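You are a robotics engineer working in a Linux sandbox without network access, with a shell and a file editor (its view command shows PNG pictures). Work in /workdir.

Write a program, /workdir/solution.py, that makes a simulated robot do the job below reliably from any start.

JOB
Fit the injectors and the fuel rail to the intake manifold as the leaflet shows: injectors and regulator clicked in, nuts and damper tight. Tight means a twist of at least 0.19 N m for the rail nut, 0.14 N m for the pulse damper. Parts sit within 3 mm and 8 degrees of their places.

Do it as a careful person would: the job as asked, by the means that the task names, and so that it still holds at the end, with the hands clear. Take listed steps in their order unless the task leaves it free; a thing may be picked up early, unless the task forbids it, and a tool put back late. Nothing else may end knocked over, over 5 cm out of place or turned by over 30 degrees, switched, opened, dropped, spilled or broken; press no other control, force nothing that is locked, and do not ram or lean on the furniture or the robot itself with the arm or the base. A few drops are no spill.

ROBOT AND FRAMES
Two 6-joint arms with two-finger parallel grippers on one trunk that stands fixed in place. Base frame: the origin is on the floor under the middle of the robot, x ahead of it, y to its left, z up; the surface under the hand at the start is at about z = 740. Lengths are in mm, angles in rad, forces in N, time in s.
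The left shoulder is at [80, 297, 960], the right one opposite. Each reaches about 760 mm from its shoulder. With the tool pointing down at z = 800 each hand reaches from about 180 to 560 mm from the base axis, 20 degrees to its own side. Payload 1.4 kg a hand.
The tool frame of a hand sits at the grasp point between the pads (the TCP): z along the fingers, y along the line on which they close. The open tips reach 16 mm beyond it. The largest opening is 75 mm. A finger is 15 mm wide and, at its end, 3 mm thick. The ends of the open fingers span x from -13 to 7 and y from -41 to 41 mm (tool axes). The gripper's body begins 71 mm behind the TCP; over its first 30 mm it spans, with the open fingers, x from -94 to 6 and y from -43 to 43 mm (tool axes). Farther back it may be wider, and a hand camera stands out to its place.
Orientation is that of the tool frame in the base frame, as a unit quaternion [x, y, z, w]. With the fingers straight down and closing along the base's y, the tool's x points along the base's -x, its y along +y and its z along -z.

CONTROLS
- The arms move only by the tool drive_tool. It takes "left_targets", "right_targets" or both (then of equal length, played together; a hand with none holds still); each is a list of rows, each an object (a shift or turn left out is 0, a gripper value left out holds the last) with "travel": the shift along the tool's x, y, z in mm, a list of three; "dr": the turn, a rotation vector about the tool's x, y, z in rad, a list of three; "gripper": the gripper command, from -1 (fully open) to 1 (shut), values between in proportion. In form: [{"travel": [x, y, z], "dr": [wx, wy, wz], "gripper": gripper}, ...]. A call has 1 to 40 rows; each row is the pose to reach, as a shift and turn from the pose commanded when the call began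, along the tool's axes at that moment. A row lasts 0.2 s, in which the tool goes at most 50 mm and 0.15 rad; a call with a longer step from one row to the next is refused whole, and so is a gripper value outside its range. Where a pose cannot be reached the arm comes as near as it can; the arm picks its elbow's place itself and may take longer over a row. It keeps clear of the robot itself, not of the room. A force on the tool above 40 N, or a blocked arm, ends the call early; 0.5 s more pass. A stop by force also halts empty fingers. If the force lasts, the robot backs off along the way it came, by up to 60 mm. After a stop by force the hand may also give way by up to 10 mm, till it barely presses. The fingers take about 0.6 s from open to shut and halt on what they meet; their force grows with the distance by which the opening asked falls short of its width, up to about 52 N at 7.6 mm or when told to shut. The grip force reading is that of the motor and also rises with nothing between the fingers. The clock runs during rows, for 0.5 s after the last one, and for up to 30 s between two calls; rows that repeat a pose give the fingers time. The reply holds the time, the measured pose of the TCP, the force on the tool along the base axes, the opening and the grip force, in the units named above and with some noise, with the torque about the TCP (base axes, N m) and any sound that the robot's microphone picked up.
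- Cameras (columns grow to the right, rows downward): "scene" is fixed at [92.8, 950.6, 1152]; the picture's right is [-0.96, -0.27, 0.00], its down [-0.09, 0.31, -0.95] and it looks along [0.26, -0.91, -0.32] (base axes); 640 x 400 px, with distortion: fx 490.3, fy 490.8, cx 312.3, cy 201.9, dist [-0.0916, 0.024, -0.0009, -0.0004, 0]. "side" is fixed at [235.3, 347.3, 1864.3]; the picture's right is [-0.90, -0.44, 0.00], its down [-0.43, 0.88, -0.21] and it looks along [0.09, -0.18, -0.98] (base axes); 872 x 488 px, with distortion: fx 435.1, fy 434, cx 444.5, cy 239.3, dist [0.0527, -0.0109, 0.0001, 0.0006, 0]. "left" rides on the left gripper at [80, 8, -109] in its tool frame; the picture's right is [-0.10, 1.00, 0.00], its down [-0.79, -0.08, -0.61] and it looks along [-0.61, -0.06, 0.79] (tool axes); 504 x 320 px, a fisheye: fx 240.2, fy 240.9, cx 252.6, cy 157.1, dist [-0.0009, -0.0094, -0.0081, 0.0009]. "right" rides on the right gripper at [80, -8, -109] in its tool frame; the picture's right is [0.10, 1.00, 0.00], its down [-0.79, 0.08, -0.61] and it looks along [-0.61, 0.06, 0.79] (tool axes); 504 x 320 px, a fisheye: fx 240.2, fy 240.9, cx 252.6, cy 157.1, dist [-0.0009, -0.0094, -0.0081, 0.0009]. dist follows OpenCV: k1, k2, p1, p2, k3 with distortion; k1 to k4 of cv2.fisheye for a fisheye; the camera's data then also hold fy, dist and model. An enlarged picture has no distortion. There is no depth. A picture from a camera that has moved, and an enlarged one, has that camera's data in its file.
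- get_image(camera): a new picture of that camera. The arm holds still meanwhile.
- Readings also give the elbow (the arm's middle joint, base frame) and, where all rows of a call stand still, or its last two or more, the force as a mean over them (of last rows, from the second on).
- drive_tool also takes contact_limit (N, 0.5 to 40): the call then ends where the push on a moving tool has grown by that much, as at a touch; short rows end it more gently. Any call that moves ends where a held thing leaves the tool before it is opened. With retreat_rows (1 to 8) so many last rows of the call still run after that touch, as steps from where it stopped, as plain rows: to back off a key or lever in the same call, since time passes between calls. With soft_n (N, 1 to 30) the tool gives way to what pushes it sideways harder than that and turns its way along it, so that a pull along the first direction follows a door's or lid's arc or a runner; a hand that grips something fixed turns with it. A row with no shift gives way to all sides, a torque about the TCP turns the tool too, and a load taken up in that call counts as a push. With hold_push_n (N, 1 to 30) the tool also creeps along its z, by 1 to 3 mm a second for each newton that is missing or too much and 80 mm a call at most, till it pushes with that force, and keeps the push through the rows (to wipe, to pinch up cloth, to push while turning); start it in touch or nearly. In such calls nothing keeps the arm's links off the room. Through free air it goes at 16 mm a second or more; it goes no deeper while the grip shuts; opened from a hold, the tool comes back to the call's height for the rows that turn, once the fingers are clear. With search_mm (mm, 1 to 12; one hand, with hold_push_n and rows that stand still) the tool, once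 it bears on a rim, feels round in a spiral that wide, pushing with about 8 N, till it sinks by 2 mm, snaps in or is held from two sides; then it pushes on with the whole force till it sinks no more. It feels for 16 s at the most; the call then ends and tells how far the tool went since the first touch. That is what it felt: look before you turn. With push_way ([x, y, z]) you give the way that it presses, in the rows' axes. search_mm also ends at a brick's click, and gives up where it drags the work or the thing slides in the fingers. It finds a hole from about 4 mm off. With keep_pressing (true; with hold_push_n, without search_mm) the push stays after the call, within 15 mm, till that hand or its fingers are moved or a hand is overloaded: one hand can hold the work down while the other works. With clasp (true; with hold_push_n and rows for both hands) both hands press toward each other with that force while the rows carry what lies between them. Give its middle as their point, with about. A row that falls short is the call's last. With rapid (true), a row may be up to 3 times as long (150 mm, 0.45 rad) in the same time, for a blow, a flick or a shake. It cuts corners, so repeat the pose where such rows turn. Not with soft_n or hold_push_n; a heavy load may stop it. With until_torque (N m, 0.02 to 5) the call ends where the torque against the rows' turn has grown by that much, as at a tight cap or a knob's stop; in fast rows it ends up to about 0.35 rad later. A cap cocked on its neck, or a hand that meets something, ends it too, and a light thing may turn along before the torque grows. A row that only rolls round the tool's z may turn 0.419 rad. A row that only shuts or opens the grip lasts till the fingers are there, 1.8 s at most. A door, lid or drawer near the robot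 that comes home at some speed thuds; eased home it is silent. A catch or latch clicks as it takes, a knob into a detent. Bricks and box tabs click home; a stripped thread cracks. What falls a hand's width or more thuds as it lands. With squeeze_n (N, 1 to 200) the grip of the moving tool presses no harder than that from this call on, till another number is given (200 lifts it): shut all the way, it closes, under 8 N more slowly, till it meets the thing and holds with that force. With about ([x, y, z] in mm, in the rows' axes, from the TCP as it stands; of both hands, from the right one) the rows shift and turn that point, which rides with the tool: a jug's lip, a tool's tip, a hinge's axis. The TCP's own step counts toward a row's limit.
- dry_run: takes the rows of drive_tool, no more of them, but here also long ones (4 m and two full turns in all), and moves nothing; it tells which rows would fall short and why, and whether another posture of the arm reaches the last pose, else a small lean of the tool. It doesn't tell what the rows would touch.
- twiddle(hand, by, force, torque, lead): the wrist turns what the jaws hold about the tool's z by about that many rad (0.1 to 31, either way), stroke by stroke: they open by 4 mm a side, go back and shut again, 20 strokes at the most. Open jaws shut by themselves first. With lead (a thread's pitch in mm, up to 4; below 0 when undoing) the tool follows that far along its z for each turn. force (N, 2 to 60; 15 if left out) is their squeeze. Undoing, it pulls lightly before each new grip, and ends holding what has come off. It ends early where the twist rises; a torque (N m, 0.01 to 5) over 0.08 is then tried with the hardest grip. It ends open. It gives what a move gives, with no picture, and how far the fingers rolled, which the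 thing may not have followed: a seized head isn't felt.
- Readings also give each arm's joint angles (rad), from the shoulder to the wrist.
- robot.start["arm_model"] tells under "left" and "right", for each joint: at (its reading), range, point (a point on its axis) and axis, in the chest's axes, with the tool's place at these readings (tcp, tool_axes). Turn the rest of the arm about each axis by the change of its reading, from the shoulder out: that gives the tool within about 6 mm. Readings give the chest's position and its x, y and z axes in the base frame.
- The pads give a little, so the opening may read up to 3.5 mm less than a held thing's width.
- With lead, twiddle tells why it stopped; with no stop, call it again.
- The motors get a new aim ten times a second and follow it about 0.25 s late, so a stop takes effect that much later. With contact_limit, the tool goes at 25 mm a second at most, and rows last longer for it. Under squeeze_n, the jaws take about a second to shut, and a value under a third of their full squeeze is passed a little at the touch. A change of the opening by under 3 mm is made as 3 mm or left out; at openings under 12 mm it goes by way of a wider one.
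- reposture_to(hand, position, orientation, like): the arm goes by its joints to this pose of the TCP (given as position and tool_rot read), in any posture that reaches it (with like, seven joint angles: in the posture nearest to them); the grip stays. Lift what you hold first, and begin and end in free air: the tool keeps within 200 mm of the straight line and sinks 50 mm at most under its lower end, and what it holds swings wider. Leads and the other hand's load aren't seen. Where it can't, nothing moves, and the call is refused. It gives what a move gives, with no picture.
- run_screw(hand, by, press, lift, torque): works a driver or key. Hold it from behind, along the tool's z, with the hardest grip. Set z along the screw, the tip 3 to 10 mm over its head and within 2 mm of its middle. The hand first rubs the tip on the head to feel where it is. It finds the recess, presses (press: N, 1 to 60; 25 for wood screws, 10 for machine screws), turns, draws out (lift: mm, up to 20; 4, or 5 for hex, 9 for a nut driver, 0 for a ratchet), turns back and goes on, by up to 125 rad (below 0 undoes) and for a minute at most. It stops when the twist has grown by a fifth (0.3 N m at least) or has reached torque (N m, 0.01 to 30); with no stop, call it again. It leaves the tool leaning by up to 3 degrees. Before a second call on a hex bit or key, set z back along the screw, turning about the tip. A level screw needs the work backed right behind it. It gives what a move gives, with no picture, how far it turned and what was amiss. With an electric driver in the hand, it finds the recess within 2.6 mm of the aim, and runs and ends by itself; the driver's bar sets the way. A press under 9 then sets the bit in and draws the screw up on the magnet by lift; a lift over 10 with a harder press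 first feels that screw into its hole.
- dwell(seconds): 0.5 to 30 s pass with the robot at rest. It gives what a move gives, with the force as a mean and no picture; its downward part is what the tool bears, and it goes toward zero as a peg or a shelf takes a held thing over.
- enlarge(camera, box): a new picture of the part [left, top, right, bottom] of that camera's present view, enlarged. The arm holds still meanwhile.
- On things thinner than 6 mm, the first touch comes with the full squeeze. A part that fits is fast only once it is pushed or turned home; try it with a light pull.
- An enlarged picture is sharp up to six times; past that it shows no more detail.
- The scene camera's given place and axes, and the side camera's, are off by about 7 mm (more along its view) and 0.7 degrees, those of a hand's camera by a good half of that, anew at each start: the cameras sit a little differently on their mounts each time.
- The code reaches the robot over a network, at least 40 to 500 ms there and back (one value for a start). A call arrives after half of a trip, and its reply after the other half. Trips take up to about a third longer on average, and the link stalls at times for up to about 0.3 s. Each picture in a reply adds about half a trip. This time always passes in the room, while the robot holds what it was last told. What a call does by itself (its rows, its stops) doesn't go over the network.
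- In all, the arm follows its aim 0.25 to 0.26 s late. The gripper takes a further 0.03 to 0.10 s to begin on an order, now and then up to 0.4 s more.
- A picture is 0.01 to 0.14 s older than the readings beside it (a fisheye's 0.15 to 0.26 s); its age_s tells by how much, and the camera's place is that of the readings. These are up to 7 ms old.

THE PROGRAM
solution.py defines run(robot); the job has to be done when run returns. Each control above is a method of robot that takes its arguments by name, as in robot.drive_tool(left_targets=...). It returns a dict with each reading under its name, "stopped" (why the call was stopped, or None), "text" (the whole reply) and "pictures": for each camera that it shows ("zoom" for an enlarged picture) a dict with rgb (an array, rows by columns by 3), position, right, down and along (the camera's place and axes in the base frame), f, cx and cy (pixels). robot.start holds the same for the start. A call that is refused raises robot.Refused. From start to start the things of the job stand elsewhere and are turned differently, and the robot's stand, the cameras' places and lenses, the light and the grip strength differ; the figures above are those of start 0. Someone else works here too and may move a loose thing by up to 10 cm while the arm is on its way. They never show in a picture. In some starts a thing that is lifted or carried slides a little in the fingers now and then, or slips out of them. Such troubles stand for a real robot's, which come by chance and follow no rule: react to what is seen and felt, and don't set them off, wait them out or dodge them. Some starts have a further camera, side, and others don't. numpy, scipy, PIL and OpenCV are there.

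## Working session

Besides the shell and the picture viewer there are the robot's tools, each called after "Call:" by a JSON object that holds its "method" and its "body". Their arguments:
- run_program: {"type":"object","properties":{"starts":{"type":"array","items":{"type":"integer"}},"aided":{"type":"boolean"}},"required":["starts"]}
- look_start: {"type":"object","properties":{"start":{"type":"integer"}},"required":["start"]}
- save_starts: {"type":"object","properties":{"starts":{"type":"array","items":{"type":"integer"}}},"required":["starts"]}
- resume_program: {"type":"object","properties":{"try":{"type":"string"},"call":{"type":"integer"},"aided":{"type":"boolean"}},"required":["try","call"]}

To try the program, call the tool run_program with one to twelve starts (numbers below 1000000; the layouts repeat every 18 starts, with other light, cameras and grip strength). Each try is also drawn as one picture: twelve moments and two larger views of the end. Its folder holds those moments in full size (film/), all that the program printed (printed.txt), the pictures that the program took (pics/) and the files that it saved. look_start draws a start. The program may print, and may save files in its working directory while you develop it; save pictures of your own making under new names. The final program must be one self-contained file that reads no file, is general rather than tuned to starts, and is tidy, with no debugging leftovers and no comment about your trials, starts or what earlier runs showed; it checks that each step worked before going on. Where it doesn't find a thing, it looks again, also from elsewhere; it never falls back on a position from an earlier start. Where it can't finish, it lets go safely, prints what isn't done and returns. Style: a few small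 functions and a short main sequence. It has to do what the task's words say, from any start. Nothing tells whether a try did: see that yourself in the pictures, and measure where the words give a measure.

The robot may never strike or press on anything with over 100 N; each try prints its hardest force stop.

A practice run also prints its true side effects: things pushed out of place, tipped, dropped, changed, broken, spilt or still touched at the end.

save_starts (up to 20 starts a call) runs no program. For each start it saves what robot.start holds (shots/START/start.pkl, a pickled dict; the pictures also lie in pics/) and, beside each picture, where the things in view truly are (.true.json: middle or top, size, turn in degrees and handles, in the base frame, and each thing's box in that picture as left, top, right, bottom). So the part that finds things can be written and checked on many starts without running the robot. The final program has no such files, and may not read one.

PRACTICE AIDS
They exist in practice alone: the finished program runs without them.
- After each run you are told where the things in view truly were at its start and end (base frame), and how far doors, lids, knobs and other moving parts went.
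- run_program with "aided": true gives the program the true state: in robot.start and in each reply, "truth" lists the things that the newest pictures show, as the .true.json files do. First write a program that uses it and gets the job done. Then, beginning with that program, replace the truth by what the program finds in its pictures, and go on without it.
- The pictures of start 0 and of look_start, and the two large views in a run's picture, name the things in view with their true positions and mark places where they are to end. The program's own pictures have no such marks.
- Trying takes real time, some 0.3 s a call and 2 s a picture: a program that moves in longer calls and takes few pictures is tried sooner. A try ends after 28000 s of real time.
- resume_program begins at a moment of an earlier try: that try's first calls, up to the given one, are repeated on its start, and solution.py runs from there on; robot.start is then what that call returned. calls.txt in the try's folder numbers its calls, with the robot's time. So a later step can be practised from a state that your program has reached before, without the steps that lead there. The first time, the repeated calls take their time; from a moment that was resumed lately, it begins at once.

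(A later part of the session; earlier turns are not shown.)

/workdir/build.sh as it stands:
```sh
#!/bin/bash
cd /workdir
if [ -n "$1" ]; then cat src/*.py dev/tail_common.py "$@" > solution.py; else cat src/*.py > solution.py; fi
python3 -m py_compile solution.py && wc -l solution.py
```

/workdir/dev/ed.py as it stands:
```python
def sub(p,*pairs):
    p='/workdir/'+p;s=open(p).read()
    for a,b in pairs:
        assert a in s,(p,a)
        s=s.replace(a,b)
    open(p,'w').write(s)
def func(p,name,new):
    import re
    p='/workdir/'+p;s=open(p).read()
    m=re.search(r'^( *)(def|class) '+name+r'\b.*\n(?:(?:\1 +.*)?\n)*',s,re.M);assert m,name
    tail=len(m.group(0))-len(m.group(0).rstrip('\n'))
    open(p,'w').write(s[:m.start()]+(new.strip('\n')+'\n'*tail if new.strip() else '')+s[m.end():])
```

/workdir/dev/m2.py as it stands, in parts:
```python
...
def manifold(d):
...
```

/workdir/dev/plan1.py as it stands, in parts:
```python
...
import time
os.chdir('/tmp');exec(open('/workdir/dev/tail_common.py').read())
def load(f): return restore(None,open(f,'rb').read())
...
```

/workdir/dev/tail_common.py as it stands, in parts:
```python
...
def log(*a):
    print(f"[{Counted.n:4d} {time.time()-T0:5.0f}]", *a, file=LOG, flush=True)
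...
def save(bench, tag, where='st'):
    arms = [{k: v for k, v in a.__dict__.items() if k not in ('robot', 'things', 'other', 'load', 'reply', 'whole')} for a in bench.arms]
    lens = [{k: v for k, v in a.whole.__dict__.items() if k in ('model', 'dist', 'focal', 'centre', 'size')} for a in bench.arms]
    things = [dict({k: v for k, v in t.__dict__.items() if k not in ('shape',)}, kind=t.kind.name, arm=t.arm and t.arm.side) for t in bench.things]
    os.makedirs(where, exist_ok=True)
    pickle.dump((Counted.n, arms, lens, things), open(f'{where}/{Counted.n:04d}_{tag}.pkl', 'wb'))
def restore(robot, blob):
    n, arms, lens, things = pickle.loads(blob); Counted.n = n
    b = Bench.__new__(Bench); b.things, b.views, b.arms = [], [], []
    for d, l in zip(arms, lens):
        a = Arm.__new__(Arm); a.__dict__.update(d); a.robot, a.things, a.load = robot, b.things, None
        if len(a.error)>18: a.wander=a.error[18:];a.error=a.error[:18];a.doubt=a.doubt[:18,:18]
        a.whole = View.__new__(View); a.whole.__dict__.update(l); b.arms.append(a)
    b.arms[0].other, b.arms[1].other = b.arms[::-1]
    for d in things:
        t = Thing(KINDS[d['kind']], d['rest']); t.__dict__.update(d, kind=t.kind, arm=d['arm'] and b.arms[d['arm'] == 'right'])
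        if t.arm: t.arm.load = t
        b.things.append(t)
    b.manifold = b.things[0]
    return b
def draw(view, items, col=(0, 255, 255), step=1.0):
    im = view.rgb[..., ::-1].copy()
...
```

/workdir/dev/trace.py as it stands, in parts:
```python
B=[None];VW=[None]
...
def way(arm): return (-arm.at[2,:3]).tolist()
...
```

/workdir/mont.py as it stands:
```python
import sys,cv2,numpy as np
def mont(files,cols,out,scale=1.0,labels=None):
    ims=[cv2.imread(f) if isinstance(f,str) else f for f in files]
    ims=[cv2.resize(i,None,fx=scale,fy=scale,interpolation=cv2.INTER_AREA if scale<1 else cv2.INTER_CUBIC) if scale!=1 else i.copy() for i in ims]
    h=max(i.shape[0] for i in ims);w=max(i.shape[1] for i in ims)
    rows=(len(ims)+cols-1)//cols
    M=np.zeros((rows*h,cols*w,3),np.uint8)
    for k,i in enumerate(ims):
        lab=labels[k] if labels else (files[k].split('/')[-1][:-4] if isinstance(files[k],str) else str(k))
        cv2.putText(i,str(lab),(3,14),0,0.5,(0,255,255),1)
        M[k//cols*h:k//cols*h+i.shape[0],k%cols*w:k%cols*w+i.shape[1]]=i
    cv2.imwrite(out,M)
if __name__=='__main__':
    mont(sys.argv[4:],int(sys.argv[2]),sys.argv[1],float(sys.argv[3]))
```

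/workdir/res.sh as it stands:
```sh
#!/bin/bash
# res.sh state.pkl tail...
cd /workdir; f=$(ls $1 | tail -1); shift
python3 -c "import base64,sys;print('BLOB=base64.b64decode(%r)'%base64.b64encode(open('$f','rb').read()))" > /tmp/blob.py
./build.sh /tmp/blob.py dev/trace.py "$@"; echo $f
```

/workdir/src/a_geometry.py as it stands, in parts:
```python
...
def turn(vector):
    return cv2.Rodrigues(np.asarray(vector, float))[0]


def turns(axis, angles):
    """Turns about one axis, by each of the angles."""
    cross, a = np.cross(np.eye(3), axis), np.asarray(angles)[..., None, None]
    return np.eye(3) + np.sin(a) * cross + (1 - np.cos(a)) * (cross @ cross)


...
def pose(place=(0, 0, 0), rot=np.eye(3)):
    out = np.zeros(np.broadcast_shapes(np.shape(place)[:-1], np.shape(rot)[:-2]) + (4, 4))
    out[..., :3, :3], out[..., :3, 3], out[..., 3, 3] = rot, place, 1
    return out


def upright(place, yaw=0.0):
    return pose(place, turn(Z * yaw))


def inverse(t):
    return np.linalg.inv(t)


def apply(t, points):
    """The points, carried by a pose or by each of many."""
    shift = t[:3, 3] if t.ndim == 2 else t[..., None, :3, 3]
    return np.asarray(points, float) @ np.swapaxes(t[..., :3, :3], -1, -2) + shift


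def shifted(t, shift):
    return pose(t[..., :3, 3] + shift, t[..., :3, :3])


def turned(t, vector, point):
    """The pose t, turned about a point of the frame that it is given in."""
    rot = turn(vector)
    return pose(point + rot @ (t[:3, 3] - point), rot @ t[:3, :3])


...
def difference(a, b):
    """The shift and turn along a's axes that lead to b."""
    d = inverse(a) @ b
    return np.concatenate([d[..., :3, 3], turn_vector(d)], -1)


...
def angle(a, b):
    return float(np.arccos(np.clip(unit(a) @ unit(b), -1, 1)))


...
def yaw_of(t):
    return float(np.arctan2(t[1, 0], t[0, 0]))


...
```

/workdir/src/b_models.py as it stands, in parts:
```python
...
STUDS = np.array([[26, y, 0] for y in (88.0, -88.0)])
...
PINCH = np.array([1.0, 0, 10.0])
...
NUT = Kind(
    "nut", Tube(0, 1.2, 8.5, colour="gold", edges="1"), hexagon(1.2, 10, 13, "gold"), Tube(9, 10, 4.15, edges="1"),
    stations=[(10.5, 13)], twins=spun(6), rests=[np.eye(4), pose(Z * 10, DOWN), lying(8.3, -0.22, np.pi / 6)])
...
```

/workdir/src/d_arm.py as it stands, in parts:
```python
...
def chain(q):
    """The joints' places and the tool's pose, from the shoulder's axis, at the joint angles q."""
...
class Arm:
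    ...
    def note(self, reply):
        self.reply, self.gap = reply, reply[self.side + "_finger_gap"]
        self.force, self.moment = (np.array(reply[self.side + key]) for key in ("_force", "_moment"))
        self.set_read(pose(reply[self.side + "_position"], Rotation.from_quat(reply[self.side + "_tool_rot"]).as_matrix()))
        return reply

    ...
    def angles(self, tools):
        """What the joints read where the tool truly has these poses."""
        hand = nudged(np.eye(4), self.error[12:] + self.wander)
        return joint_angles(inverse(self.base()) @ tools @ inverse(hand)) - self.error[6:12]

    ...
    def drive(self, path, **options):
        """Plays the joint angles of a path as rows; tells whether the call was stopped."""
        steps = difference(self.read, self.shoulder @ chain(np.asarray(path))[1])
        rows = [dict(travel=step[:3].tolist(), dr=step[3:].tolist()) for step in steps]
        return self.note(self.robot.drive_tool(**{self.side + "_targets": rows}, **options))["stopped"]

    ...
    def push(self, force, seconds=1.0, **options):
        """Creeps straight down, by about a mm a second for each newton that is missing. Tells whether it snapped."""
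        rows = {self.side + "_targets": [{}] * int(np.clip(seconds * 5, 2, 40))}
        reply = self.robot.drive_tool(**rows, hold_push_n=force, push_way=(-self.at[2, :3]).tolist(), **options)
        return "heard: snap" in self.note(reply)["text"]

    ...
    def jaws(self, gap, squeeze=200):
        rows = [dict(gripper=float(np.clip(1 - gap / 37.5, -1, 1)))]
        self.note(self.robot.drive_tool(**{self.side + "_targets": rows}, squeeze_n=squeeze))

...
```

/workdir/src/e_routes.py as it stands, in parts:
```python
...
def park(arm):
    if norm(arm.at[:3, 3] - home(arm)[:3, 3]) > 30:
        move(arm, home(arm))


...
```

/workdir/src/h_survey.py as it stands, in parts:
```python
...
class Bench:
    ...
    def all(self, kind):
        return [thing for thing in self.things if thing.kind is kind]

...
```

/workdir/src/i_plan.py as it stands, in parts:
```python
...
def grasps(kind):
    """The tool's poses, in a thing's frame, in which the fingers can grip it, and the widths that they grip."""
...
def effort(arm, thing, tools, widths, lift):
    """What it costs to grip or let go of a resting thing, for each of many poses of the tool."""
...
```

Call:
{"method": "resume_program", "body": {"try": "017_start0", "call": 867, "aided": true}}

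```text
start 0: the program ran to its end; ended at 1250 s after 19 calls; force stops 0; side effects: none; picture: runs/018_start0/film.png
truly, at the start (base frame, mm): injector seal middle [427.0, 391.0, 772.0], turned -90.0 degrees; injector seal middle [452.0, 359.0, 772.0], turned -90.0 degrees; injector seal middle [428.0, 327.0, 772.0], turned -90.0 degrees; injector seal middle [452.0, 295.0, 772.0], turned -90.0 degrees; rail spacer middle [319.0, -248.0, 783.0], turned -103.0 degrees; rail spacer middle [308.0, -297.0, 783.0], turned -103.0 degrees; fuel rail middle [314.0, 38.0, 777.0], turned -90.0 degrees; fuel injector middle [364.0, 306.0, 749.0], turned -13.0 degrees; fuel injector middle [533.0, 253.0, 749.0], turned -42.0 degrees; fuel injector middle [297.0, 401.0, 749.0], turned -86.0 degrees; fuel injector middle [378.0, 73.0, 753.0], turned -173.0 degrees; rail nut middle [377.0, -261.0, 771.0], turned -103.0 degrees; rail nut middle [366.0, -310.0, 771.0], turned -103.0 degrees; pressure regulator middle [573.0, -301.0, 758.0], turned 25.0 degrees; pulse damper middle [328.0, -346.0, 781.0], turned -103.0 degrees; yellow nut driver middle [441.0, -365.0, 808.0], turned -103.0 degrees
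truly, at the end (base frame, mm): injector seal middle [425.0, -44.0, 789.0], turned -62.0 degrees; injector seal middle [425.0, 44.0, 789.0], turned -134.0 degrees; injector seal middle [425.0, -132.0, 789.0], turned -124.0 degrees; injector seal middle [425.0, 132.0, 789.0], turned 47.0 degrees; rail spacer middle [451.0, -88.0, 855.0], turned -56.0 degrees; rail spacer middle [451.0, 87.0, 855.0], turned 2.0 degrees; fuel rail middle [439.0, -1.0, 867.0], turned -90.0 degrees; fuel injector middle [416.0, -44.0, 816.0], turned -89.0 degrees; fuel injector middle [416.0, 44.0, 816.0], turned -92.0 degrees; fuel injector middle [416.0, -132.0, 816.0], turned -90.0 degrees; fuel injector middle [416.0, 132.0, 816.0], turned -90.0 degrees; rail nut middle [451.0, -88.0, 890.0], turned -166.0 degrees; rail nut middle [366.0, -310.0, 771.0], turned -103.0 degrees; pressure regulator middle [573.0, -301.0, 758.0], turned 25.0 degrees; pulse damper middle [328.0, -346.0, 781.0], turned -103.0 degrees; rail rest middle [300.0, 38.0, 754.0], turned -90.0 degrees
```

```bash
cd /workdir; cat runs/018_start0/log.txt | cut -c1-210
```

```text
[ 867    56] [ 0.55  0.67  1.17  1.1  -0.05 -0.56] [(np.float64(-3.0), -0.62), (np.float64(-2.5), -1.03), (np.float64(-2.0), -0.51), (np.float64(-1.5), 0.0), (np.float64(-1.0), 0.35), (np.float64(-0.5), 0.4), (
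[ 868    58]     p4 right tcp [ 27.4 -86.7 154. ] F [2.8 1.7 9.6] M [ 0.02  0.18 -0.01] gap 11.9 load [ 26.9 -87.9 143.8] z[-0. -0.  1.] x[ 0.49 -0.87 -0.  ]
[ 874    62]   measure 0.67 0.4s r[0.  0.9 1.6] l[-0.   0.8 -0.4] hold[-0.2  0.3 -0.3  1.2  0.8  0.2] [ 26.8 -87.4 144.9] z[-0.01 -0.03  1.  ] x[ 0.49 -0.87 -0.02]
[ 874    62]     truth rail nut [([451.0, -88.0, 890.0], -29.0, 0), ([366.0, -310.0, 771.0], -103.0, 0)]
[ 875    64]     turned right tcp [ 28.8 -88.3 155.6] F [3.1 2.5 7.5] M [-0.11  0.13  0.03] gap 11.9 load [ 28.  -88.5 145.1] z[-0.04 -0.    1.  ] x[-0.5  -0.86 -0.02]
[ 875    64]     truth rail nut [([451.0, -88.0, 890.0], -89.0, 0), ([366.0, -310.0, 771.0], -103.0, 0)]
[ 876    66]     turned right tcp [ 26.2 -88.7 155.1] F [ 4.1 -6.8  6.2] M [ 1.89 -0.68  1.98] gap 11.9 load [ 25.4 -88.  144.6] z[-0.02  0.01  1.  ] x[-0.98 -0.18 -0.02]
[ 876    66]     truth rail nut [([451.0, -88.0, 890.0], -138.0, 0), ([366.0, -310.0, 771.0], -103.0, 0)]
[ 882    73]   measure 0.49 2.3s r[-1.7 -0.3 -0.8] l[-1.2  6.7  3.5] hold[  1.2  -1.9   1.5 -12.4  -8.4  -1.6] [ 23.5 -86.7 145.2] z[ 0.14 -0.18  0.97] x[-0.98 -0.17  0.11]
[ 882    73]     truth rail nut [([451.0, -88.0, 890.0], -138.0, 0), ([366.0, -310.0, 771.0], -103.0, 0)]
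[ 883    75]     open right tcp [ 22.1 -92.7 152.9] F [ -4.6 -10.1  -0.1] M [ 1.7  -1.11  1.8 ] gap 22.7 load [ 19.9 -90.5 143.7] z[ 0.14 -0.17  0.98] x[-0.98 -0.16  0.12]
[ 884    77]     back right tcp [ 41.3 -81.7 153.3] F [2.8 2.4 4.6] M [-0.02  0.   -0.06] gap 21.9 load [ 40.2 -84.3 144. ] z[0.08 0.17 0.98] x[ 0.47 -0.88  0.11]
[ 885    77]     shut right tcp [ 37.3 -78.2 152. ] F [-0.7  2.3  2. ] M [0.02 0.11 0.  ] gap 0.0 load [ 36.1 -80.7 142.7] z[0.09 0.15 0.98] x[ 0.48 -0.87  0.09]
[ 886    79]    !! drive_tool stopped in row 16 (right hand): the torque grew by the amount asked; the commanded pose is now the measured one {} ['stopped in row 16 (right hand): the torque grew by the amount a
[ 886    79]     turned stopped in row 16 (right hand): the torque grew by the amount asked; the commanded pose is now the measured one right tcp [  36.5 -106.   145.8] F [-2.7 -2.   0. ] M [-0.03 -0.01  0.01] 
[ 886    79] time_s: 1249.4
left_position: [366.4, -16.5, 990.0]
left_tool_rot: [0.327, 0.823, -0.195, 0.422]
left_force: [-0.1, 1.3, 1.5]
left_moment: [0.04, -0.01, 0.01]
left_finger_gap: 30.5
left_grip_force: 0.0
left_joint angles: [0.792, 0.012, 0.0, 2.046, 0.117, 1.557, 0.044]
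left_elbow: [76.0, 284.1, 1224.0]
right_position: [459.4, -94.1, 899.3]
right_tool_rot: [0.261, 0.958, -0.022, 0.121]
right_force: [-2.7, -2.0, 0.0]
right_moment: [-0.03, -0.01, 0.01]
right_finger_gap: 0.0
right_grip_force: 40.1
right_joint angles: [0.468, 0.674, 0.0, 1.223, 1.091, 1.766, 0.984]
right_elbow: [225.0, -216.8, 1166.0]
right joints allow a turn about the tool's z of: [1.047, -1.745]
chest position: [0.1, 0.1, 960.1]
chest axes: [[1.0, 0.0, 0.0], [0.0, 1.0, 0.0], [0.0, 0.0, 1.0]]
stopped in row 16 (right hand): the torque grew by the amount asked; the commanded pose is now the measured one
```

```bash
cd /workdir; cat > dev/e4.py <<'EOF'
def stroke(arm,point,a,rate=.13,**o):
    path=arm.angles(np.array([turned(arm.at,-Z*s,point) for s in np.linspace(0,a,int(abs(a)/rate)+2)[1:]]))
    if 'hold_push_n' in o: o['push_way']=way(arm)
    s=arm.drive(path,**o);return s
def st2(arm,tag):
    n=[x for x in arm.robot.truth if x['name']=='rail nut'][0]
    log(f'{tag:8s}',apply(inverse(B[0].manifold.at),apply(arm.at,PINCH)).round(1),'F',arm.force,'M',arm.moment,'gap',arm.gap,n['centre'][2],n['yaw'],n['tilt'])
def body(b):
    t=b.all(NUT)[0];arm=t.arm;c=apply(b.manifold.at,STUDS[1]);park(arm.other)
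    arm.push(4,2);st2(arm,'p4')
    for k in range(2):
        stroke(arm,c,1.047,hold_push_n=4);st2(arm,'turned')
    for k in range(12):
        arm.jaws(13+9);st2(arm,'open')
        stroke(arm,c,-2.094);st2(arm,'back')
        arm.jaws(0);st2(arm,'shut')
        s=stroke(arm,c,2.094,hold_push_n=3,until_torque=.25);st2(arm,f'turned')
        if s: break
    log(arm.reply['text'])
EOF
./res.sh 'runs/017_start0/st/*lined*' dev/e4.py
```

```text
1743 solution.py
runs/017_start0/st/0867_lined.pkl
```

Call:
{"method": "resume_program", "body": {"try": "017_start0", "call": 867, "aided": true}}

```text
start 0: the program ran to its end; ended at 1287 s after 24 calls; force stops 0; side effects: fr rail is still touched; fr nut0 is still touched; picture: runs/019_start0/film.png
truly, at the start (base frame, mm): injector seal middle [427.0, 391.0, 772.0], turned -90.0 degrees; injector seal middle [452.0, 359.0, 772.0], turned -90.0 degrees; injector seal middle [428.0, 327.0, 772.0], turned -90.0 degrees; injector seal middle [452.0, 295.0, 772.0], turned -90.0 degrees; rail spacer middle [319.0, -248.0, 783.0], turned -103.0 degrees; rail spacer middle [308.0, -297.0, 783.0], turned -103.0 degrees; fuel rail middle [314.0, 38.0, 777.0], turned -90.0 degrees; fuel injector middle [364.0, 306.0, 749.0], turned -13.0 degrees; fuel injector middle [533.0, 253.0, 749.0], turned -42.0 degrees; fuel injector middle [297.0, 401.0, 749.0], turned -86.0 degrees; fuel injector middle [378.0, 73.0, 753.0], turned -173.0 degrees; rail nut middle [377.0, -261.0, 771.0], turned -103.0 degrees; rail nut middle [366.0, -310.0, 771.0], turned -103.0 degrees; pressure regulator middle [573.0, -301.0, 758.0], turned 25.0 degrees; pulse damper middle [328.0, -346.0, 781.0], turned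 -103.0 degrees; yellow nut driver middle [441.0, -365.0, 808.0], turned -103.0 degrees
truly, at the end (base frame, mm): injector seal middle [425.0, -44.0, 790.0], turned -62.0 degrees; injector seal middle [425.0, 44.0, 790.0], turned -134.0 degrees; injector seal middle [425.0, -132.0, 790.0], turned -124.0 degrees; injector seal middle [425.0, 132.0, 790.0], turned 47.0 degrees; rail spacer middle [451.0, -88.0, 855.0], turned -55.0 degrees; rail spacer middle [452.0, 88.0, 855.0], turned 2.0 degrees; fuel rail middle [440.0, 0.0, 867.0], turned -90.0 degrees; fuel injector middle [417.0, -44.0, 816.0], turned -89.0 degrees; fuel injector middle [417.0, 44.0, 816.0], turned -92.0 degrees; fuel injector middle [417.0, -132.0, 816.0], turned -90.0 degrees; fuel injector middle [417.0, 132.0, 816.0], turned -90.0 degrees; rail nut middle [451.0, -88.0, 888.0], turned 67.0 degrees; rail nut middle [366.0, -310.0, 771.0], turned -103.0 degrees; pressure regulator middle [573.0, -301.0, 758.0], turned 25.0 degrees; pulse damper middle [328.0, -346.0, 781.0], turned -103.0 degrees; rail rest middle [300.0, 38.0, 754.0], turned -90.0 degrees
```

```bash
cd /workdir; cat runs/019_start0/log.txt | cut -c1-210
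```

```text
[ 869     4] p4       [ 27.2 -86.6 154.9] F [3.  2.6 4.8] M [0.06 0.09 0.04] gap 11.9 890.0 -29.0 0
[ 870     6] turned   [ 28.  -88.5 154.3] F [3.9 1.5 7.7] M [-0.05  0.21  0.09] gap 11.9 890.0 -89.0 0
[ 871     8] turned   [ 26.8 -89.9 153.7] F [3.2 2.2 7.6] M [-0.08  0.16  0.06] gap 11.9 890.0 -149.0 0
[ 872     9] open     [ 27.  -89.3 149.1] F [ 3.6  2.  -0.1] M [0.01 0.03 0.01] gap 21.9 890.0 -149.0 0
[ 873    10] back     [ 27.2 -86.9 149.3] F [ 1.   1.1 -0.5] M [-0.03 -0.03 -0.06] gap 21.9 890.0 -149.0 0
[ 874    11] shut     [ 26.1 -86.5 148.9] F [2.3 1.6 0.8] M [-0.06 -0.06  0.02] gap 15.4 890.0 -149.0 0
[ 875    14] turned   [ 26.7 -89.6 147.8] F [3.  1.4 5.2] M [-0.07  0.11  0.05] gap 15.4 890.0 91.0 0
[ 876    14] open     [ 27.4 -89.3 146.1] F [-2.7 -1.8 -0.7] M [-0.04  0.01  0.03] gap 22.4 890.0 91.0 0
[ 877    16] back     [ 26.7 -86.2 144.7] F [5.6 3.5 0. ] M [-0.01  0.06 -0.05] gap 22.4 890.0 91.0 0
[ 878    17] shut     [ 26.8 -85.7 145.2] F [0.6 0.2 1.1] M [ 0.02 -0.08 -0.01] gap 15.4 890.0 91.0 0
[ 879    20] turned   [ 26.8 -89.9 144.2] F [3.8 2.  5.8] M [-0.18  0.18  0.04] gap 15.4 889.0 -27.0 0
[ 880    21] open     [ 26.5 -90.  143.8] F [ 0.3 -0.6  3.5] M [0.03 0.01 0.02] gap 22.4 889.0 -27.0 0
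[ 881    24] back     [ 37.1 -79.6 144.4] F [-2.1 -0.1  2.2] M [ 0.01  0.02 -0.05] gap 22.4 889.0 -26.0 0
[ 882    25] shut     [ 35.4 -75.9 143.8] F [-2.   0.6  2.8] M [0.01 0.03 0.  ] gap 0.0 889.0 -31.0 0
[ 883    28] turned   [ 39.5 -96.3 143.4] F [4.7 5.1 4.6] M [0.09 0.09 0.07] gap 0.0 889.0 -39.0 0
[ 884    29] open     [ 49.2 -92.7 144. ] F [6.5 4.9 5.6] M [ 0.07  0.14 -0.01] gap 21.6 889.0 -55.0 0
[ 885    32] back     [ 18.6 -85.9 142.4] F [ 1.4 -2.8  3.2] M [-0.08 -0.12 -0.08] gap 22.4 889.0 -84.0 0
[ 886    34] shut     [ 21.3 -87.1 142.8] F [ 4.7 -1.8  4. ] M [-0.02  0.   -0.07] gap 15.4 889.0 -83.0 0
[ 887    39] turned   [ 20.9 -84.1 143.2] F [ 6.7 -1.1  5.7] M [ 0.15 -0.02  0.12] gap 15.4 889.0 157.0 0
[ 888    40] open     [ 17.4 -83.9 143.5] F [-1.4 -3.6  3.5] M [-0.01 -0.1   0.  ] gap 22.4 889.0 157.0 0
[ 889    44] back     [ 12.1 -99.  142.6] F [4.2 1.1 2.8] M [-0.01  0.08 -0.07] gap 22.4 889.0 161.0 0
[ 890    44] shut     [  15.5 -102.   142.6] F [-0.2 -4.1  1. ] M [ 0.02  0.   -0.1 ] gap 10.8 889.0 148.0 0
[ 891    49]    !! drive_tool stopped in row 13 (right hand): the torque grew by the amount asked; the commanded pose is now the measured one {} ['heard: pop, pop, pop, pop', 'stopped in row 13 (right hand): th
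[ 891    49] turned   [  6.9 -79.7 142.5] F [3.8 1.1 2.6] M [-0.06  0.08  0.02] gap 10.8 888.0 67.0 0
[ 891    49] time_s: 1287.3
left_position: [283.7, 392.1, 1009.0]
left_tool_rot: [-0.221, 0.974, -0.022, 0.035]
left_force: [0.5, -0.1, 0.4]
left_moment: [0.0, 0.0, 0.02]
left_finger_gap: 30.5
left_grip_force: 0.2
left_joint angles: [-0.433, 0.002, 0.0, 1.7, 1.379, 1.513, 0.014]
left_elbow: [79.0, 308.9, 1223.8]
right_position: [430.3, -68.9, 895.3]
right_tool_rot: [0.171, 0.984, 0.002, 0.055]
right_force: [3.8, 1.1, 2.6]
right_moment: [-0.06, 0.08, 0.02]
right_finger_gap: 10.8
right_grip_force: 52.1
right_joint angles: [0.508, 0.712, 0.0, 1.18, 1.162, 1.635, 0.85]
right_elbow: [228.0, -206.0, 1160.1]
right joints allow a turn about the tool's z of: [1.222, -2.967]
chest position: [0.1, 0.1, 960.1]
chest axes: [[1.0, 0.0, 0.0], [0.0, 1.0, 0.0], [0.0, 0.0, 1.0]]
heard: pop, pop, pop, pop
stopped in row 13 (right hand): the torque grew by the amount asked; the commanded pose is now the measured one
```

```bash
cd /workdir; cat > src/k_screw.py <<'EOF'


# ---------------------------------------------------------------- screwing

LEAD, SIXTH = 1.25, np.pi / 3


def screwed(at, by):
    """A thing's pose after it has gone down its upright thread by an angle."""
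    return shifted(turned(at, -Z * by, at[:3, 3]), -Z * LEAD * by / (2 * np.pi))


def stroke(arm, at, grasp, by, gap, pace, **options):
    """Sets the fingers' gap, then turns the hand as if it screwed on a thing with that pose. Tells if it was stopped."""
    angles = np.r_[0, 0, np.linspace(0, by, int(abs(by) / pace) + 2)[1:]]
    path = arm.angles(np.array([screwed(at, a) for a in angles]) @ grasp)
    return arm.drive(path, [None, gap], **options)


def best_strokes(arm, thing):
    """The grasp from which the hand can turn a thing the farthest, its width, and by how many sixths of a turn."""
    tools, widths = grasps(thing.kind)
    tools = pose(rot=turns(Z, -np.arange(24) * SIXTH / 4))[:, None] @ tools
    cost = effort(arm, thing, thing.at @ tools, widths, -5)
    return cost, tools, widths
EOF
cat > /tmp/e.py <<'EOF'
import sys;sys.path.insert(0,'dev')
from ed import *
func('src/d_arm.py','drive','''
    def drive(self, path, gaps=(), **options):
        """Plays the joint angles of a path as rows, the first ones with gaps; tells whether the call was stopped."""
        steps = difference(self.read, self.shoulder @ chain(np.asarray(path))[1])
        rows = [dict(travel=step[:3].tolist(), dr=step[3:].tolist()) for step in steps]
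        for row, gap in zip(rows, gaps):
            row.update({} if gap is None else dict(gripper=1 - gap / 37.5))
        return self.note(self.robot.drive_tool(**{self.side + "_targets": rows}, **options))["stopped"]
''')
EOF
python3 /tmp/e.py
cat > dev/e4.py <<'EOF'
def st2(arm,tag):
    n=[x for x in arm.robot.truth if x['name']=='rail nut'][0]
    log(f'{tag:8s}',apply(inverse(B[0].manifold.at),apply(arm.at,PINCH)).round(1),'F',arm.force,'M',arm.moment,'gap',arm.gap,n['centre'][2],n['yaw'],n['tilt'])
def body(b):
    t=b.all(NUT)[0];arm=t.arm;c=apply(b.manifold.at,STUDS[1]+Z*145);park(arm.other)
    arm.push(4,2);st2(arm,'p4')
    at=upright(c,yaw_of(t.at));g=inverse(t.hold)
    here=upright(t.at[:3,3],yaw_of(t.at))
    stroke(arm,here,g,2*SIXTH,0,.13,hold_push_n=4,push_way=way(arm));st2(arm,'turned');at=screwed(at,2*SIXTH)
    arm.push(1);st2(arm,'p1')
    t.arm=arm.load=None
    for k in range(30):
        # back: tool from the end of a stroke to its start
        t.rest=at;n=2
        g0=pose(rot=turn(Z*n*SIXTH))@g
        tools=np.array([at@pose(rot=turn(Z*a))@g for a in np.r_[0,0,np.linspace(0,n*SIXTH,9)[1:]]])
        arm.drive(arm.angles(np.r_[arm.at[None],tools[1:]]),[27],rapid=True);st2(arm,'back')
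        s=stroke(arm,at,g0,n*SIXTH,0,.14,until_torque=.15);st2(arm,f'turned')
        if s: break
        at=screwed(at,n*SIXTH)@pose(rot=turn(Z*n*SIXTH))@pose(rot=turn(-Z*n*SIXTH))
        at=upright(at[:3,3],yaw_of(t.at))
    t.rest=at;save(b,'snug')
    for k in range(14):
        path=arm.angles(np.array([turned(arm.at,-Z*.04,c)]*3));arm.drive(path);st2(arm,f'more{k}')
EOF
./res.sh 'runs/017_start0/st/*lined*' dev/e4.py
```

```text
1775 solution.py
runs/017_start0/st/0867_lined.pkl
```

Call:
{"method": "resume_program", "body": {"try": "017_start0", "call": 867, "aided": true}}

```text
start 0: the program ran to its end; ended at 1480 s after 78 calls; force stops 0; side effects: fr nut0 is still touched; picture: runs/020_start0/film.png
truly, at the start (base frame, mm): injector seal middle [427.0, 391.0, 772.0], turned -90.0 degrees; injector seal middle [452.0, 359.0, 772.0], turned -90.0 degrees; injector seal middle [428.0, 327.0, 772.0], turned -90.0 degrees; injector seal middle [452.0, 295.0, 772.0], turned -90.0 degrees; rail spacer middle [319.0, -248.0, 783.0], turned -103.0 degrees; rail spacer middle [308.0, -297.0, 783.0], turned -103.0 degrees; fuel rail middle [314.0, 38.0, 777.0], turned -90.0 degrees; fuel injector middle [364.0, 306.0, 749.0], turned -13.0 degrees; fuel injector middle [533.0, 253.0, 749.0], turned -42.0 degrees; fuel injector middle [297.0, 401.0, 749.0], turned -86.0 degrees; fuel injector middle [378.0, 73.0, 753.0], turned -173.0 degrees; rail nut middle [377.0, -261.0, 771.0], turned -103.0 degrees; rail nut middle [366.0, -310.0, 771.0], turned -103.0 degrees; pressure regulator middle [573.0, -301.0, 758.0], turned 25.0 degrees; pulse damper middle [328.0, -346.0, 781.0], turned -103.0 degrees; yellow nut driver middle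 [441.0, -365.0, 808.0], turned -103.0 degrees
truly, at the end (base frame, mm): injector seal middle [425.0, -44.0, 789.0], turned -62.0 degrees; injector seal middle [425.0, 44.0, 789.0], turned -134.0 degrees; injector seal middle [425.0, -132.0, 789.0], turned -124.0 degrees; injector seal middle [425.0, 132.0, 789.0], turned 47.0 degrees; rail spacer middle [452.0, -88.0, 855.0], turned -56.0 degrees; fuel rail middle [440.0, 0.0, 867.0], turned -90.0 degrees; fuel injector middle [416.0, -44.0, 816.0], turned -89.0 degrees; fuel injector middle [416.0, 44.0, 816.0], turned -92.0 degrees; fuel injector middle [417.0, -132.0, 816.0], turned -90.0 degrees; fuel injector middle [416.0, 132.0, 816.0], turned -90.0 degrees; rail nut middle [451.0, -88.0, 883.0], turned -154.0 degrees; rail nut middle [366.0, -310.0, 771.0], turned -103.0 degrees; pressure regulator middle [573.0, -301.0, 758.0], turned 25.0 degrees; pulse damper middle [328.0, -346.0, 781.0], turned -103.0 degrees; rail rest middle [300.0, 38.0, 754.0], turned -90.0 degrees; fittings board middle [382.0, -309.0, 753.0], turned -103.0 degrees
```

```bash
cd /workdir; cat runs/020_start0/log.txt | cut -c1-170
```

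```text
[ 869     5] p4       [ 27.1 -86.4 154.8] F [4.2 2.4 5.4] M [0.   0.14 0.03] gap 11.9 890.0 -29.0 0
[ 870     8] turned   [ 26.8 -89.9 154. ] F [2.4 1.1 7.2] M [-0.03  0.01  0.09] gap 11.9 890.0 -148.0 0
[ 871     9] p1       [ 26.5 -89.6 154.1] F [2.2 0.7 5.6] M [-0.07  0.03  0.03] gap 11.9 890.0 -149.0 0
[ 872    10] back     [ 28.5 -86.3 153.7] F [2.4 1.2 1.2] M [0.   0.   0.01] gap 27.0 890.0 -149.0 0
[ 873    14] turned   [ 26.1 -89.  152.4] F [-2.   0.5  0. ] M [-0.03 -0.13  0.02] gap 11.9 890.0 92.0 0
[ 874    15] back     [ 26.1 -86.6 155.8] F [-3.6 -2.3 -1.7] M [-0.01 -0.05 -0.03] gap 27.0 890.0 92.0 0
[ 875    18] turned   [ 26.5 -89.2 153.7] F [3.  2.1 4. ] M [-0.03 -0.08  0.09] gap 11.9 889.0 -28.0 0
[ 876    19] back     [ 27.4 -86.3 152.7] F [-3.5 -2.6 -1.5] M [-0.01 -0.02 -0.05] gap 27.0 889.0 -28.0 0
[ 877    22] turned   [ 26.3 -88.7 153.2] F [ 3.4  1.7 -0.6] M [-0.01  0.02  0.03] gap 11.9 889.0 -148.0 0
[ 878    23] back     [ 26.8 -87.3 154.8] F [-3.3 -1.8 -1.3] M [ 0.02 -0.05 -0.02] gap 27.0 889.0 -148.0 0
[ 879    26] turned   [ 26.4 -89.2 154. ] F [-2.   0.  -0.8] M [ 0.   -0.03  0.04] gap 11.9 888.0 92.0 0
[ 880    27] back     [ 27.6 -86.4 152.6] F [3.  1.8 1.2] M [-0.03  0.   -0.03] gap 27.0 888.0 92.0 0
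[ 881    29] turned   [ 25.9 -88.5 152.7] F [1.7 1.  2.8] M [0.08 0.   0.09] gap 11.9 888.0 -29.0 0
[ 882    31] back     [ 26.9 -87.5 152.1] F [ 2.   1.7 -0.5] M [-0.08  0.01 -0.02] gap 27.0 888.0 -29.0 0
[ 883    34] turned   [ 26.2 -89.  152.5] F [-1.5 -0.7 -0.9] M [ 0.07 -0.06  0.03] gap 11.9 887.0 -148.0 0
[ 884    35] back     [ 27.5 -86.5 152.7] F [ 2.6  0.9 -0.2] M [-0.01 -0.02  0.  ] gap 27.0 887.0 -148.0 0
[ 885    37] turned   [ 25.9 -89.2 151.1] F [-5.2 -1.1  0.8] M [ 0.03 -0.04  0.04] gap 11.9 887.0 92.0 0
[ 886    39] back     [ 27.5 -86.5 153.1] F [-4.9 -4.1  0.1] M [ 0.   -0.03 -0.01] gap 27.0 887.0 92.0 0
[ 887    41] turned   [ 26.6 -89.4 152.1] F [4.6 1.7 3.4] M [-0.1  -0.02  0.04] gap 11.9 887.0 -28.0 0
[ 888    42] back     [ 26.9 -86.5 150.7] F [3.1 1.7 0.6] M [-0.02 -0.01 -0.02] gap 27.0 887.0 -29.0 0
[ 889    45] turned   [ 26.5 -89.2 150.4] F [ 2.3  2.4 -0.6] M [-0.02 -0.18  0.04] gap 11.9 886.0 -148.0 0
[ 890    46] back     [ 26.2 -87.  152. ] F [-4.3 -3.1 -1.2] M [ 0.01 -0.05 -0.05] gap 27.0 886.0 -148.0 0
[ 891    49] turned   [ 26.4 -89.4 150.8] F [-3.7 -2.8  0.9] M [-0.02 -0.04  0.05] gap 11.9 886.0 92.0 0
[ 892    50] back     [ 26.9 -86.9 149.8] F [-5.  -2.2 -0.6] M [ 0.02  0.02 -0.04] gap 27.0 886.0 91.0 0
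[ 893    53] turned   [ 26.3 -88.6 151. ] F [2.5 1.5 3.5] M [-0.02 -0.05  0.09] gap 11.9 885.0 -28.0 0
[ 894    54] back     [ 27.  -86.5 149.2] F [-4.1 -2.6 -0.7] M [ 0.01 -0.05 -0.04] gap 27.0 885.0 -28.0 0
[ 895    58] turned   [ 26.8 -89.4 149.6] F [5.2 2.6 2.1] M [-0.14  0.06  0.05] gap 11.9 885.0 -149.0 0
[ 896    60] back     [ 27.1 -86.2 150.9] F [2.  0.8 0.8] M [-0.05 -0.02 -0.06] gap 27.0 885.0 -149.0 0
[ 897    65] turned   [ 26.1 -89.2 149.5] F [ 0.  -0.9  0.2] M [ 0.02 -0.04  0.08] gap 11.9 885.0 92.0 0
[ 898    66] back     [ 27.1 -86.5 148.5] F [1.3 0.9 0.3] M [-0.03 -0.03 -0.06] gap 27.0 885.0 91.0 0
[ 899    71] turned   [ 26.1 -89.2 148.9] F [-0.3  0.   0. ] M [-0.1  -0.08  0.07] gap 11.9 884.0 -29.0 0
[ 900    72] back     [ 27.  -87.1 150.2] F [2.2 1.  0. ] M [-0.04 -0.05 -0.06] gap 27.0 884.0 -29.0 0
[ 901    77] turned   [ 25.9 -88.7 148.2] F [5.3 3.8 0.4] M [-0.03  0.15  0.05] gap 11.9 884.0 -148.0 0
[ 902    78] back     [ 27.2 -86.6 147.7] F [0.9 0.4 0.1] M [-0.03  0.   -0.03] gap 27.0 884.0 -148.0 0
[ 903    83] turned   [ 26.3 -89.6 147.2] F [-6.7 -3.5  0.1] M [ 0.11 -0.23  0.01] gap 11.9 883.0 92.0 0
[ 904    84] back     [ 26.5 -87.1 149.8] F [5.4 2.4 0.4] M [-0.05  0.07 -0.03] gap 27.0 883.0 92.0 0
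[ 905    89] turned   [ 25.7 -88.6 148. ] F [-5.7 -2.5  0. ] M [ 0.1  -0.2   0.16] gap 11.9 883.0 -28.0 0
[ 906    90] back     [ 28.  -86.8 146.2] F [-2.8 -2.2 -0.7] M [ 0.01 -0.04 -0.06] gap 27.0 883.0 -28.0 0
[ 907    93] turned   [ 25.8 -88.7 148.1] F [5.4 2.6 1.7] M [-0.07  0.08  0.18] gap 13.8 883.0 -55.0 0
[ 908    94] back     [ 28.2 -86.5 148.3] F [4.8 1.8 0.6] M [-0.02  0.03 -0.04] gap 26.7 883.0 -55.0 0
[ 909    98] turned   [ 25.7 -88.4 146.5] F [3.7 0.6 4.1] M [ 0.04 -0.06  0.21] gap 13.8 883.0 -56.0 0
[ 910    99] back     [ 27.4 -88.2 146.2] F [-3.9 -2.  -0.5] M [-0.06 -0.02 -0.05] gap 26.7 883.0 -56.0 0
[ 911   103] turned   [ 25.5 -87.9 146.4] F [-0.5 -0.9  1.1] M [0.02 0.   0.23] gap 13.8 883.0 -57.0 0
[ 912   104] back     [ 27.7 -87.4 147.4] F [ 4.3  3.  -0.2] M [-0.02  0.01 -0.05] gap 26.7 883.0 -57.0 0
[ 913   108] turned   [ 25.9 -88.5 145.7] F [-1.6 -0.6  0.3] M [ 0.07 -0.12  0.22] gap 13.8 883.0 -57.0 0
[ 914   109] back     [ 27.2 -87.5 146.3] F [ 4.2  3.2 -0.4] M [ 0.   -0.02 -0.07] gap 26.7 883.0 -57.0 0
[ 915   113] turned   [ 25.3 -87.9 145.4] F [2.4 2.3 2.2] M [-0.01 -0.1   0.18] gap 13.8 883.0 -58.0 0
[ 916   114] back     [ 28.7 -87.3 145.2] F [-1.7 -1.8 -1. ] M [ 0.02 -0.06 -0.05] gap 26.7 883.0 -58.0 0
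[ 917   118] turned   [ 25.6 -88.6 145.4] F [-1.1 -0.2 -0.9] M [ 0.02 -0.05  0.31] gap 13.8 883.0 -58.0 0
[ 918   119] back     [ 27.  -87.  144.7] F [-0.8 -0.9 -0.2] M [-0.05 -0.01 -0.04] gap 26.7 883.0 -58.0 0
[ 919   123] turned   [ 25.6 -88.2 145.9] F [4.5 2.6 2.6] M [-0.04  0.04  0.27] gap 13.8 883.0 -59.0 0
[ 920   124] back     [ 28.9 -86.9 144.1] F [0.7 0.9 0.9] M [ 0.    0.   -0.06] gap 26.7 883.0 -59.0 0
[ 921   128] turned   [ 25.6 -88.9 145.4] F [ 0.3  1.7 -0.7] M [ 0.09 -0.16  0.16] gap 13.8 883.0 -59.0 0
[ 922   130] back     [ 28.9 -86.3 144.4] F [5.6 3.  2.2] M [-0.03  0.06 -0.07] gap 26.7 883.0 -59.0 0
[ 923   134] turned   [ 25.2 -88.5 144.9] F [1.7 2.2 3.2] M [ 0.11 -0.12  0.23] gap 13.8 883.0 -60.0 0
[ 924   137] back     [ 30.7 -84.7 144.3] F [4.3 3.8 2.7] M [-0.01 -0.01 -0.1 ] gap 26.7 883.0 -60.0 0
[ 925   141] turned   [ 24.5 -89.  144.2] F [-2.9 -1.1  2.6] M [ 0.07 -0.09  0.26] gap 13.8 883.0 -60.0 0
[ 926   144] back     [ 33.  -85.2 144.2] F [5.7 4.6 4.5] M [ 0.06  0.12 -0.1 ] gap 26.7 883.0 -60.0 0
[ 927   150] turned   [ 24.9 -90.8 142.6] F [-2.5 -2.1  1. ] M [ 0.04 -0.02  0.28] gap 15.1 882.0 -156.0 0
[ 928   153]    !! drive_tool None {} ['heard: pop']
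[ 928   153] back     [ 28.1 -84.2 143.3] F [3.4 3.6 4.7] M [ 0.08  0.08 -0.1 ] gap 27.3 882.0 -155.0 0
[ 929   158] turned   [ 24.4 -89.4 144.2] F [3.5 2.4 6.8] M [ 0.    0.05 -0.06] gap 12.4 883.0 -155.0 0
[ 930   161] back     [ 32.9 -84.3 143. ] F [-2.1 -0.4  5.7] M [-0.01  0.08 -0.08] gap 27.3 883.0 -155.0 0
[ 931   166] turned   [ 23.1 -88.7 143.9] F [5.  2.7 9.8] M [-0.1   0.15 -0.07] gap 12.4 883.0 -154.0 0
[ 932   168] more0    [ 23.3 -89.  143.7] F [-0.2 -0.2  7.9] M [-0.01  0.   -0.01] gap 12.2 883.0 -154.0 0
[ 933   169] more1    [ 23.5 -89.4 143.7] F [4.  0.8 8.5] M [0.06 0.02 0.08] gap 11.9 883.0 -154.0 0
[ 934   170] more2    [ 23.5 -89.3 143.8] F [4.2 1.2 7.4] M [0.12 0.07 0.24] gap 11.9 883.0 -154.0 0
[ 935   172] more3    [ 23.9 -90.  144. ] F [3.2 1.1 8.1] M [-0.1  -0.03  0.39] gap 12.2 883.0 -154.0 0
[ 936   174] more4    [ 23.9 -90.2 144. ] F [5.9 2.  9.6] M [-0.1   0.15  0.45] gap 12.4 883.0 -154.0 0
[ 937   175] more5    [ 23.8 -90.  143.9] F [3.1 1.3 7.6] M [-0.05  0.06  0.48] gap 12.4 883.0 -154.0 0
[ 938   176] more6    [ 23.9 -89.9 143.9] F [0.8 0.9 5.4] M [-0.04 -0.04  0.46] gap 12.7 883.0 -154.0 0
[ 939   178] more7    [ 23.7 -89.3 143.6] F [-0.1 -0.2  5.3] M [0.   0.06 0.43] gap 13.0 883.0 -154.0 0
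[ 940   179] more8    [ 23.6 -89.2 143.7] F [-0.5 -0.5  5.2] M [-0.03 -0.03  0.35] gap 13.2 883.0 -154.0 0
[ 941   181] more9    [ 23.8 -89.  143.7] F [0.2 0.6 4.2] M [ 0.04 -0.08  0.38] gap 13.2 883.0 -154.0 0
[ 942   182] more10   [ 23.6 -88.9 143.5] F [0.6 0.5 5.8] M [0.02 0.02 0.32] gap 13.5 883.0 -154.0 0
[ 943   183] more11   [ 23.6 -88.9 143.6] F [-0.5 -0.6  5. ] M [-0.02  0.14  0.3 ] gap 13.5 883.0 -154.0 0
[ 944   185] more12   [ 23.4 -88.5 143.6] F [0.2 0.5 4.7] M [-0.03 -0.11  0.23] gap 13.8 883.0 -154.0 0
[ 945   186] more13   [ 23.5 -88.6 143.6] F [-0.6 -0.8  5.4] M [0.07 0.1  0.18] gap 13.8 883.0 -154.0 0
```

```bash
cd /workdir; python3 - <<'EOF'
import sys;sys.path.insert(0,'dev')
from ed import *
sub('dev/tail_common.py',("    b.manifold = b.things[0]\n","    b.manifold = b.things[0]\n    if robot: [a.note(robot.start) for a in b.arms]\n"))
EOF
cat > dev/e5.py <<'EOF'
def st2(arm,tag):
    n=[x for x in arm.robot.truth if x['name']=='rail nut'][0]
    log(f'{tag:8s}',apply(inverse(B[0].manifold.at),apply(arm.at,PINCH)).round(1),'F',arm.force,'M',arm.moment,'gap',arm.gap,n['centre'][2],n['yaw'],n['tilt'],round(np.degrees(yaw_of(arm.at)),1))
def body(b):
    arm=b.arms[1];c=apply(b.manifold.at,STUDS[1]+Z*145)
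    arm.jaws(0);st2(arm,'shut')
    def go(a,pace,**o):
        path=arm.angles(np.array([turned(arm.at,-Z*s,c) for s in np.linspace(0,a,int(abs(a)/pace)+2)[1:]]));return arm.drive(path,**o)
    go(2.09,.14,until_torque=.1);st2(arm,'turn1')
    a=arm.at
    arm.jaws(27);go(-2.09,.14);st2(arm,'back');arm.jaws(0);st2(arm,'shut')
    go(1,.14,until_torque=.1);st2(arm,'turn2')
    for tq in (.1,.15,.2):
        go(.6,.03,until_torque=tq);st2(arm,f'tq{tq}')
EOF
./res.sh 'runs/020_start0/st/*snug*' dev/e5.py; cd runs/017_start0/ov;  python3 ../../../mont.py /tmp/a.png 3 1.2 0830_m[0-9].jpg 0867_m*.jpg
```

```text
1766 solution.py
runs/020_start0/st/0931_snug.pkl
```

Call:
{"method": "resume_program", "body": {"try": "020_start0", "call": 904, "aided": true}}

```text
start 0: the program ran to its end; ended at 1373 s after 9 calls; force stops 0; side effects: fr nut0 is still touched; picture: runs/021_start0/film.png
truly, at the start (base frame, mm): injector seal middle [427.0, 391.0, 772.0], turned -90.0 degrees; injector seal middle [452.0, 359.0, 772.0], turned -90.0 degrees; injector seal middle [428.0, 327.0, 772.0], turned -90.0 degrees; injector seal middle [452.0, 295.0, 772.0], turned -90.0 degrees; rail spacer middle [319.0, -248.0, 783.0], turned -103.0 degrees; rail spacer middle [308.0, -297.0, 783.0], turned -103.0 degrees; fuel rail middle [314.0, 38.0, 777.0], turned -90.0 degrees; fuel injector middle [364.0, 306.0, 749.0], turned -13.0 degrees; fuel injector middle [533.0, 253.0, 749.0], turned -42.0 degrees; fuel injector middle [297.0, 401.0, 749.0], turned -86.0 degrees; fuel injector middle [378.0, 73.0, 753.0], turned -173.0 degrees; rail nut middle [377.0, -261.0, 771.0], turned -103.0 degrees; rail nut middle [366.0, -310.0, 771.0], turned -103.0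 degrees; pressure regulator middle [573.0, -301.0, 758.0], turned 25.0 degrees; pulse damper middle [328.0, -346.0, 781.0], turned -103.0 degrees; yellow nut driver middle [441.0, -365.0, 808.0], turned -103.0 degrees
truly, at the end (base frame, mm): injector seal middle [425.0, -44.0, 789.0], turned -62.0 degrees; injector seal middle [425.0, 44.0, 789.0], turned -134.0 degrees; injector seal middle [425.0, -132.0, 789.0], turned -124.0 degrees; injector seal middle [425.0, 132.0, 789.0], turned 47.0 degrees; rail spacer middle [452.0, -88.0, 855.0], turned -56.0 degrees; rail spacer middle [451.0, 87.0, 855.0], turned 2.0 degrees; fuel rail middle [440.0, 0.0, 867.0], turned -90.0 degrees; fuel injector middle [416.0, -44.0, 816.0], turned -89.0 degrees; fuel injector middle [416.0, 44.0, 816.0], turned -92.0 degrees; fuel injector middle [416.0, -132.0, 816.0], turned -90.0 degrees; fuel injector middle [416.0, 132.0, 816.0], turned -90.0 degrees; rail nut middle [451.0, -88.0, 883.0], turned -39.0 degrees; rail nut middle [366.0, -310.0, 771.0], turned -103.0 degrees; pressure regulator middle [573.0, -301.0, 758.0], turned 25.0 degrees; pulse damper middle [328.0, -346.0, 781.0], turned -103.0 degrees; rail rest middle [300.0, 38.0, 754.0], turned -90.0 degrees
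```

```bash
cd /workdir; cat runs/021_start0/log.txt | cut -c1-200
```

```text
[ 932    76] shut     [ 26.  -86.2 149.3] F [-1.3 -1.7 -1.1] M [0.06 0.02 0.04] gap 11.9 883.0 90.0 0 -119.2
[ 933    81] turn1    [ 26.1 -89.5 149.3] F [-2.2 -0.8 -0.1] M [ 0.03 -0.01  0.13] gap 11.9 883.0 -28.0 0 122.0
[ 935    82] back     [ 29.1 -87.5 150.5] F [3.8 1.4 0.2] M [-0.03  0.   -0.06] gap 27.0 883.0 -28.0 0 -119.4
[ 936    83] shut     [ 27.1 -86.9 150.1] F [-0.6  0.5  0. ] M [0.1  0.01 0.02] gap 11.9 883.0 -28.0 0 -119.2
[ 937    84]    !! drive_tool stopped in row 3 (right hand): the torque grew by the amount asked; the commanded pose is now the measured one {} ['stopped in row 3 (right hand): the torque grew by the 
[ 937    84] turn2    [ 27.1 -87.  150. ] F [0.1 0.8 2.1] M [-0.03 -0.06 -0.08] gap 11.9 883.0 -36.0 0 -125.6
[ 938    85]    !! drive_tool stopped in row 3 (right hand): the torque grew by the amount asked; the commanded pose is now the measured one {} ['stopped in row 3 (right hand): the torque grew by the 
[ 938    85] tq0.1    [ 27.3 -87.3 149.9] F [0.4 0.4 0.3] M [ 0.    0.06 -0.05] gap 11.9 883.0 -37.0 0 -126.4
[ 939    86]    !! drive_tool stopped in row 3 (right hand): the torque grew by the amount asked; the commanded pose is now the measured one {} ['stopped in row 3 (right hand): the torque grew by the 
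[ 939    86] tq0.15   [ 27.4 -87.5 149.9] F [-0.6  0.3  0. ] M [-0.05  0.01 -0.09] gap 11.9 883.0 -38.0 0 -127.3
[ 940    87]    !! drive_tool stopped in row 3 (right hand): the torque grew by the amount asked; the commanded pose is now the measured one {} ['stopped in row 3 (right hand): the torque grew by the 
[ 940    87] tq0.2    [ 27.4 -87.6 149.9] F [-3.1 -0.6 -0.8] M [-0.02 -0.07  0.  ] gap 11.9 883.0 -39.0 0 -128.9
```

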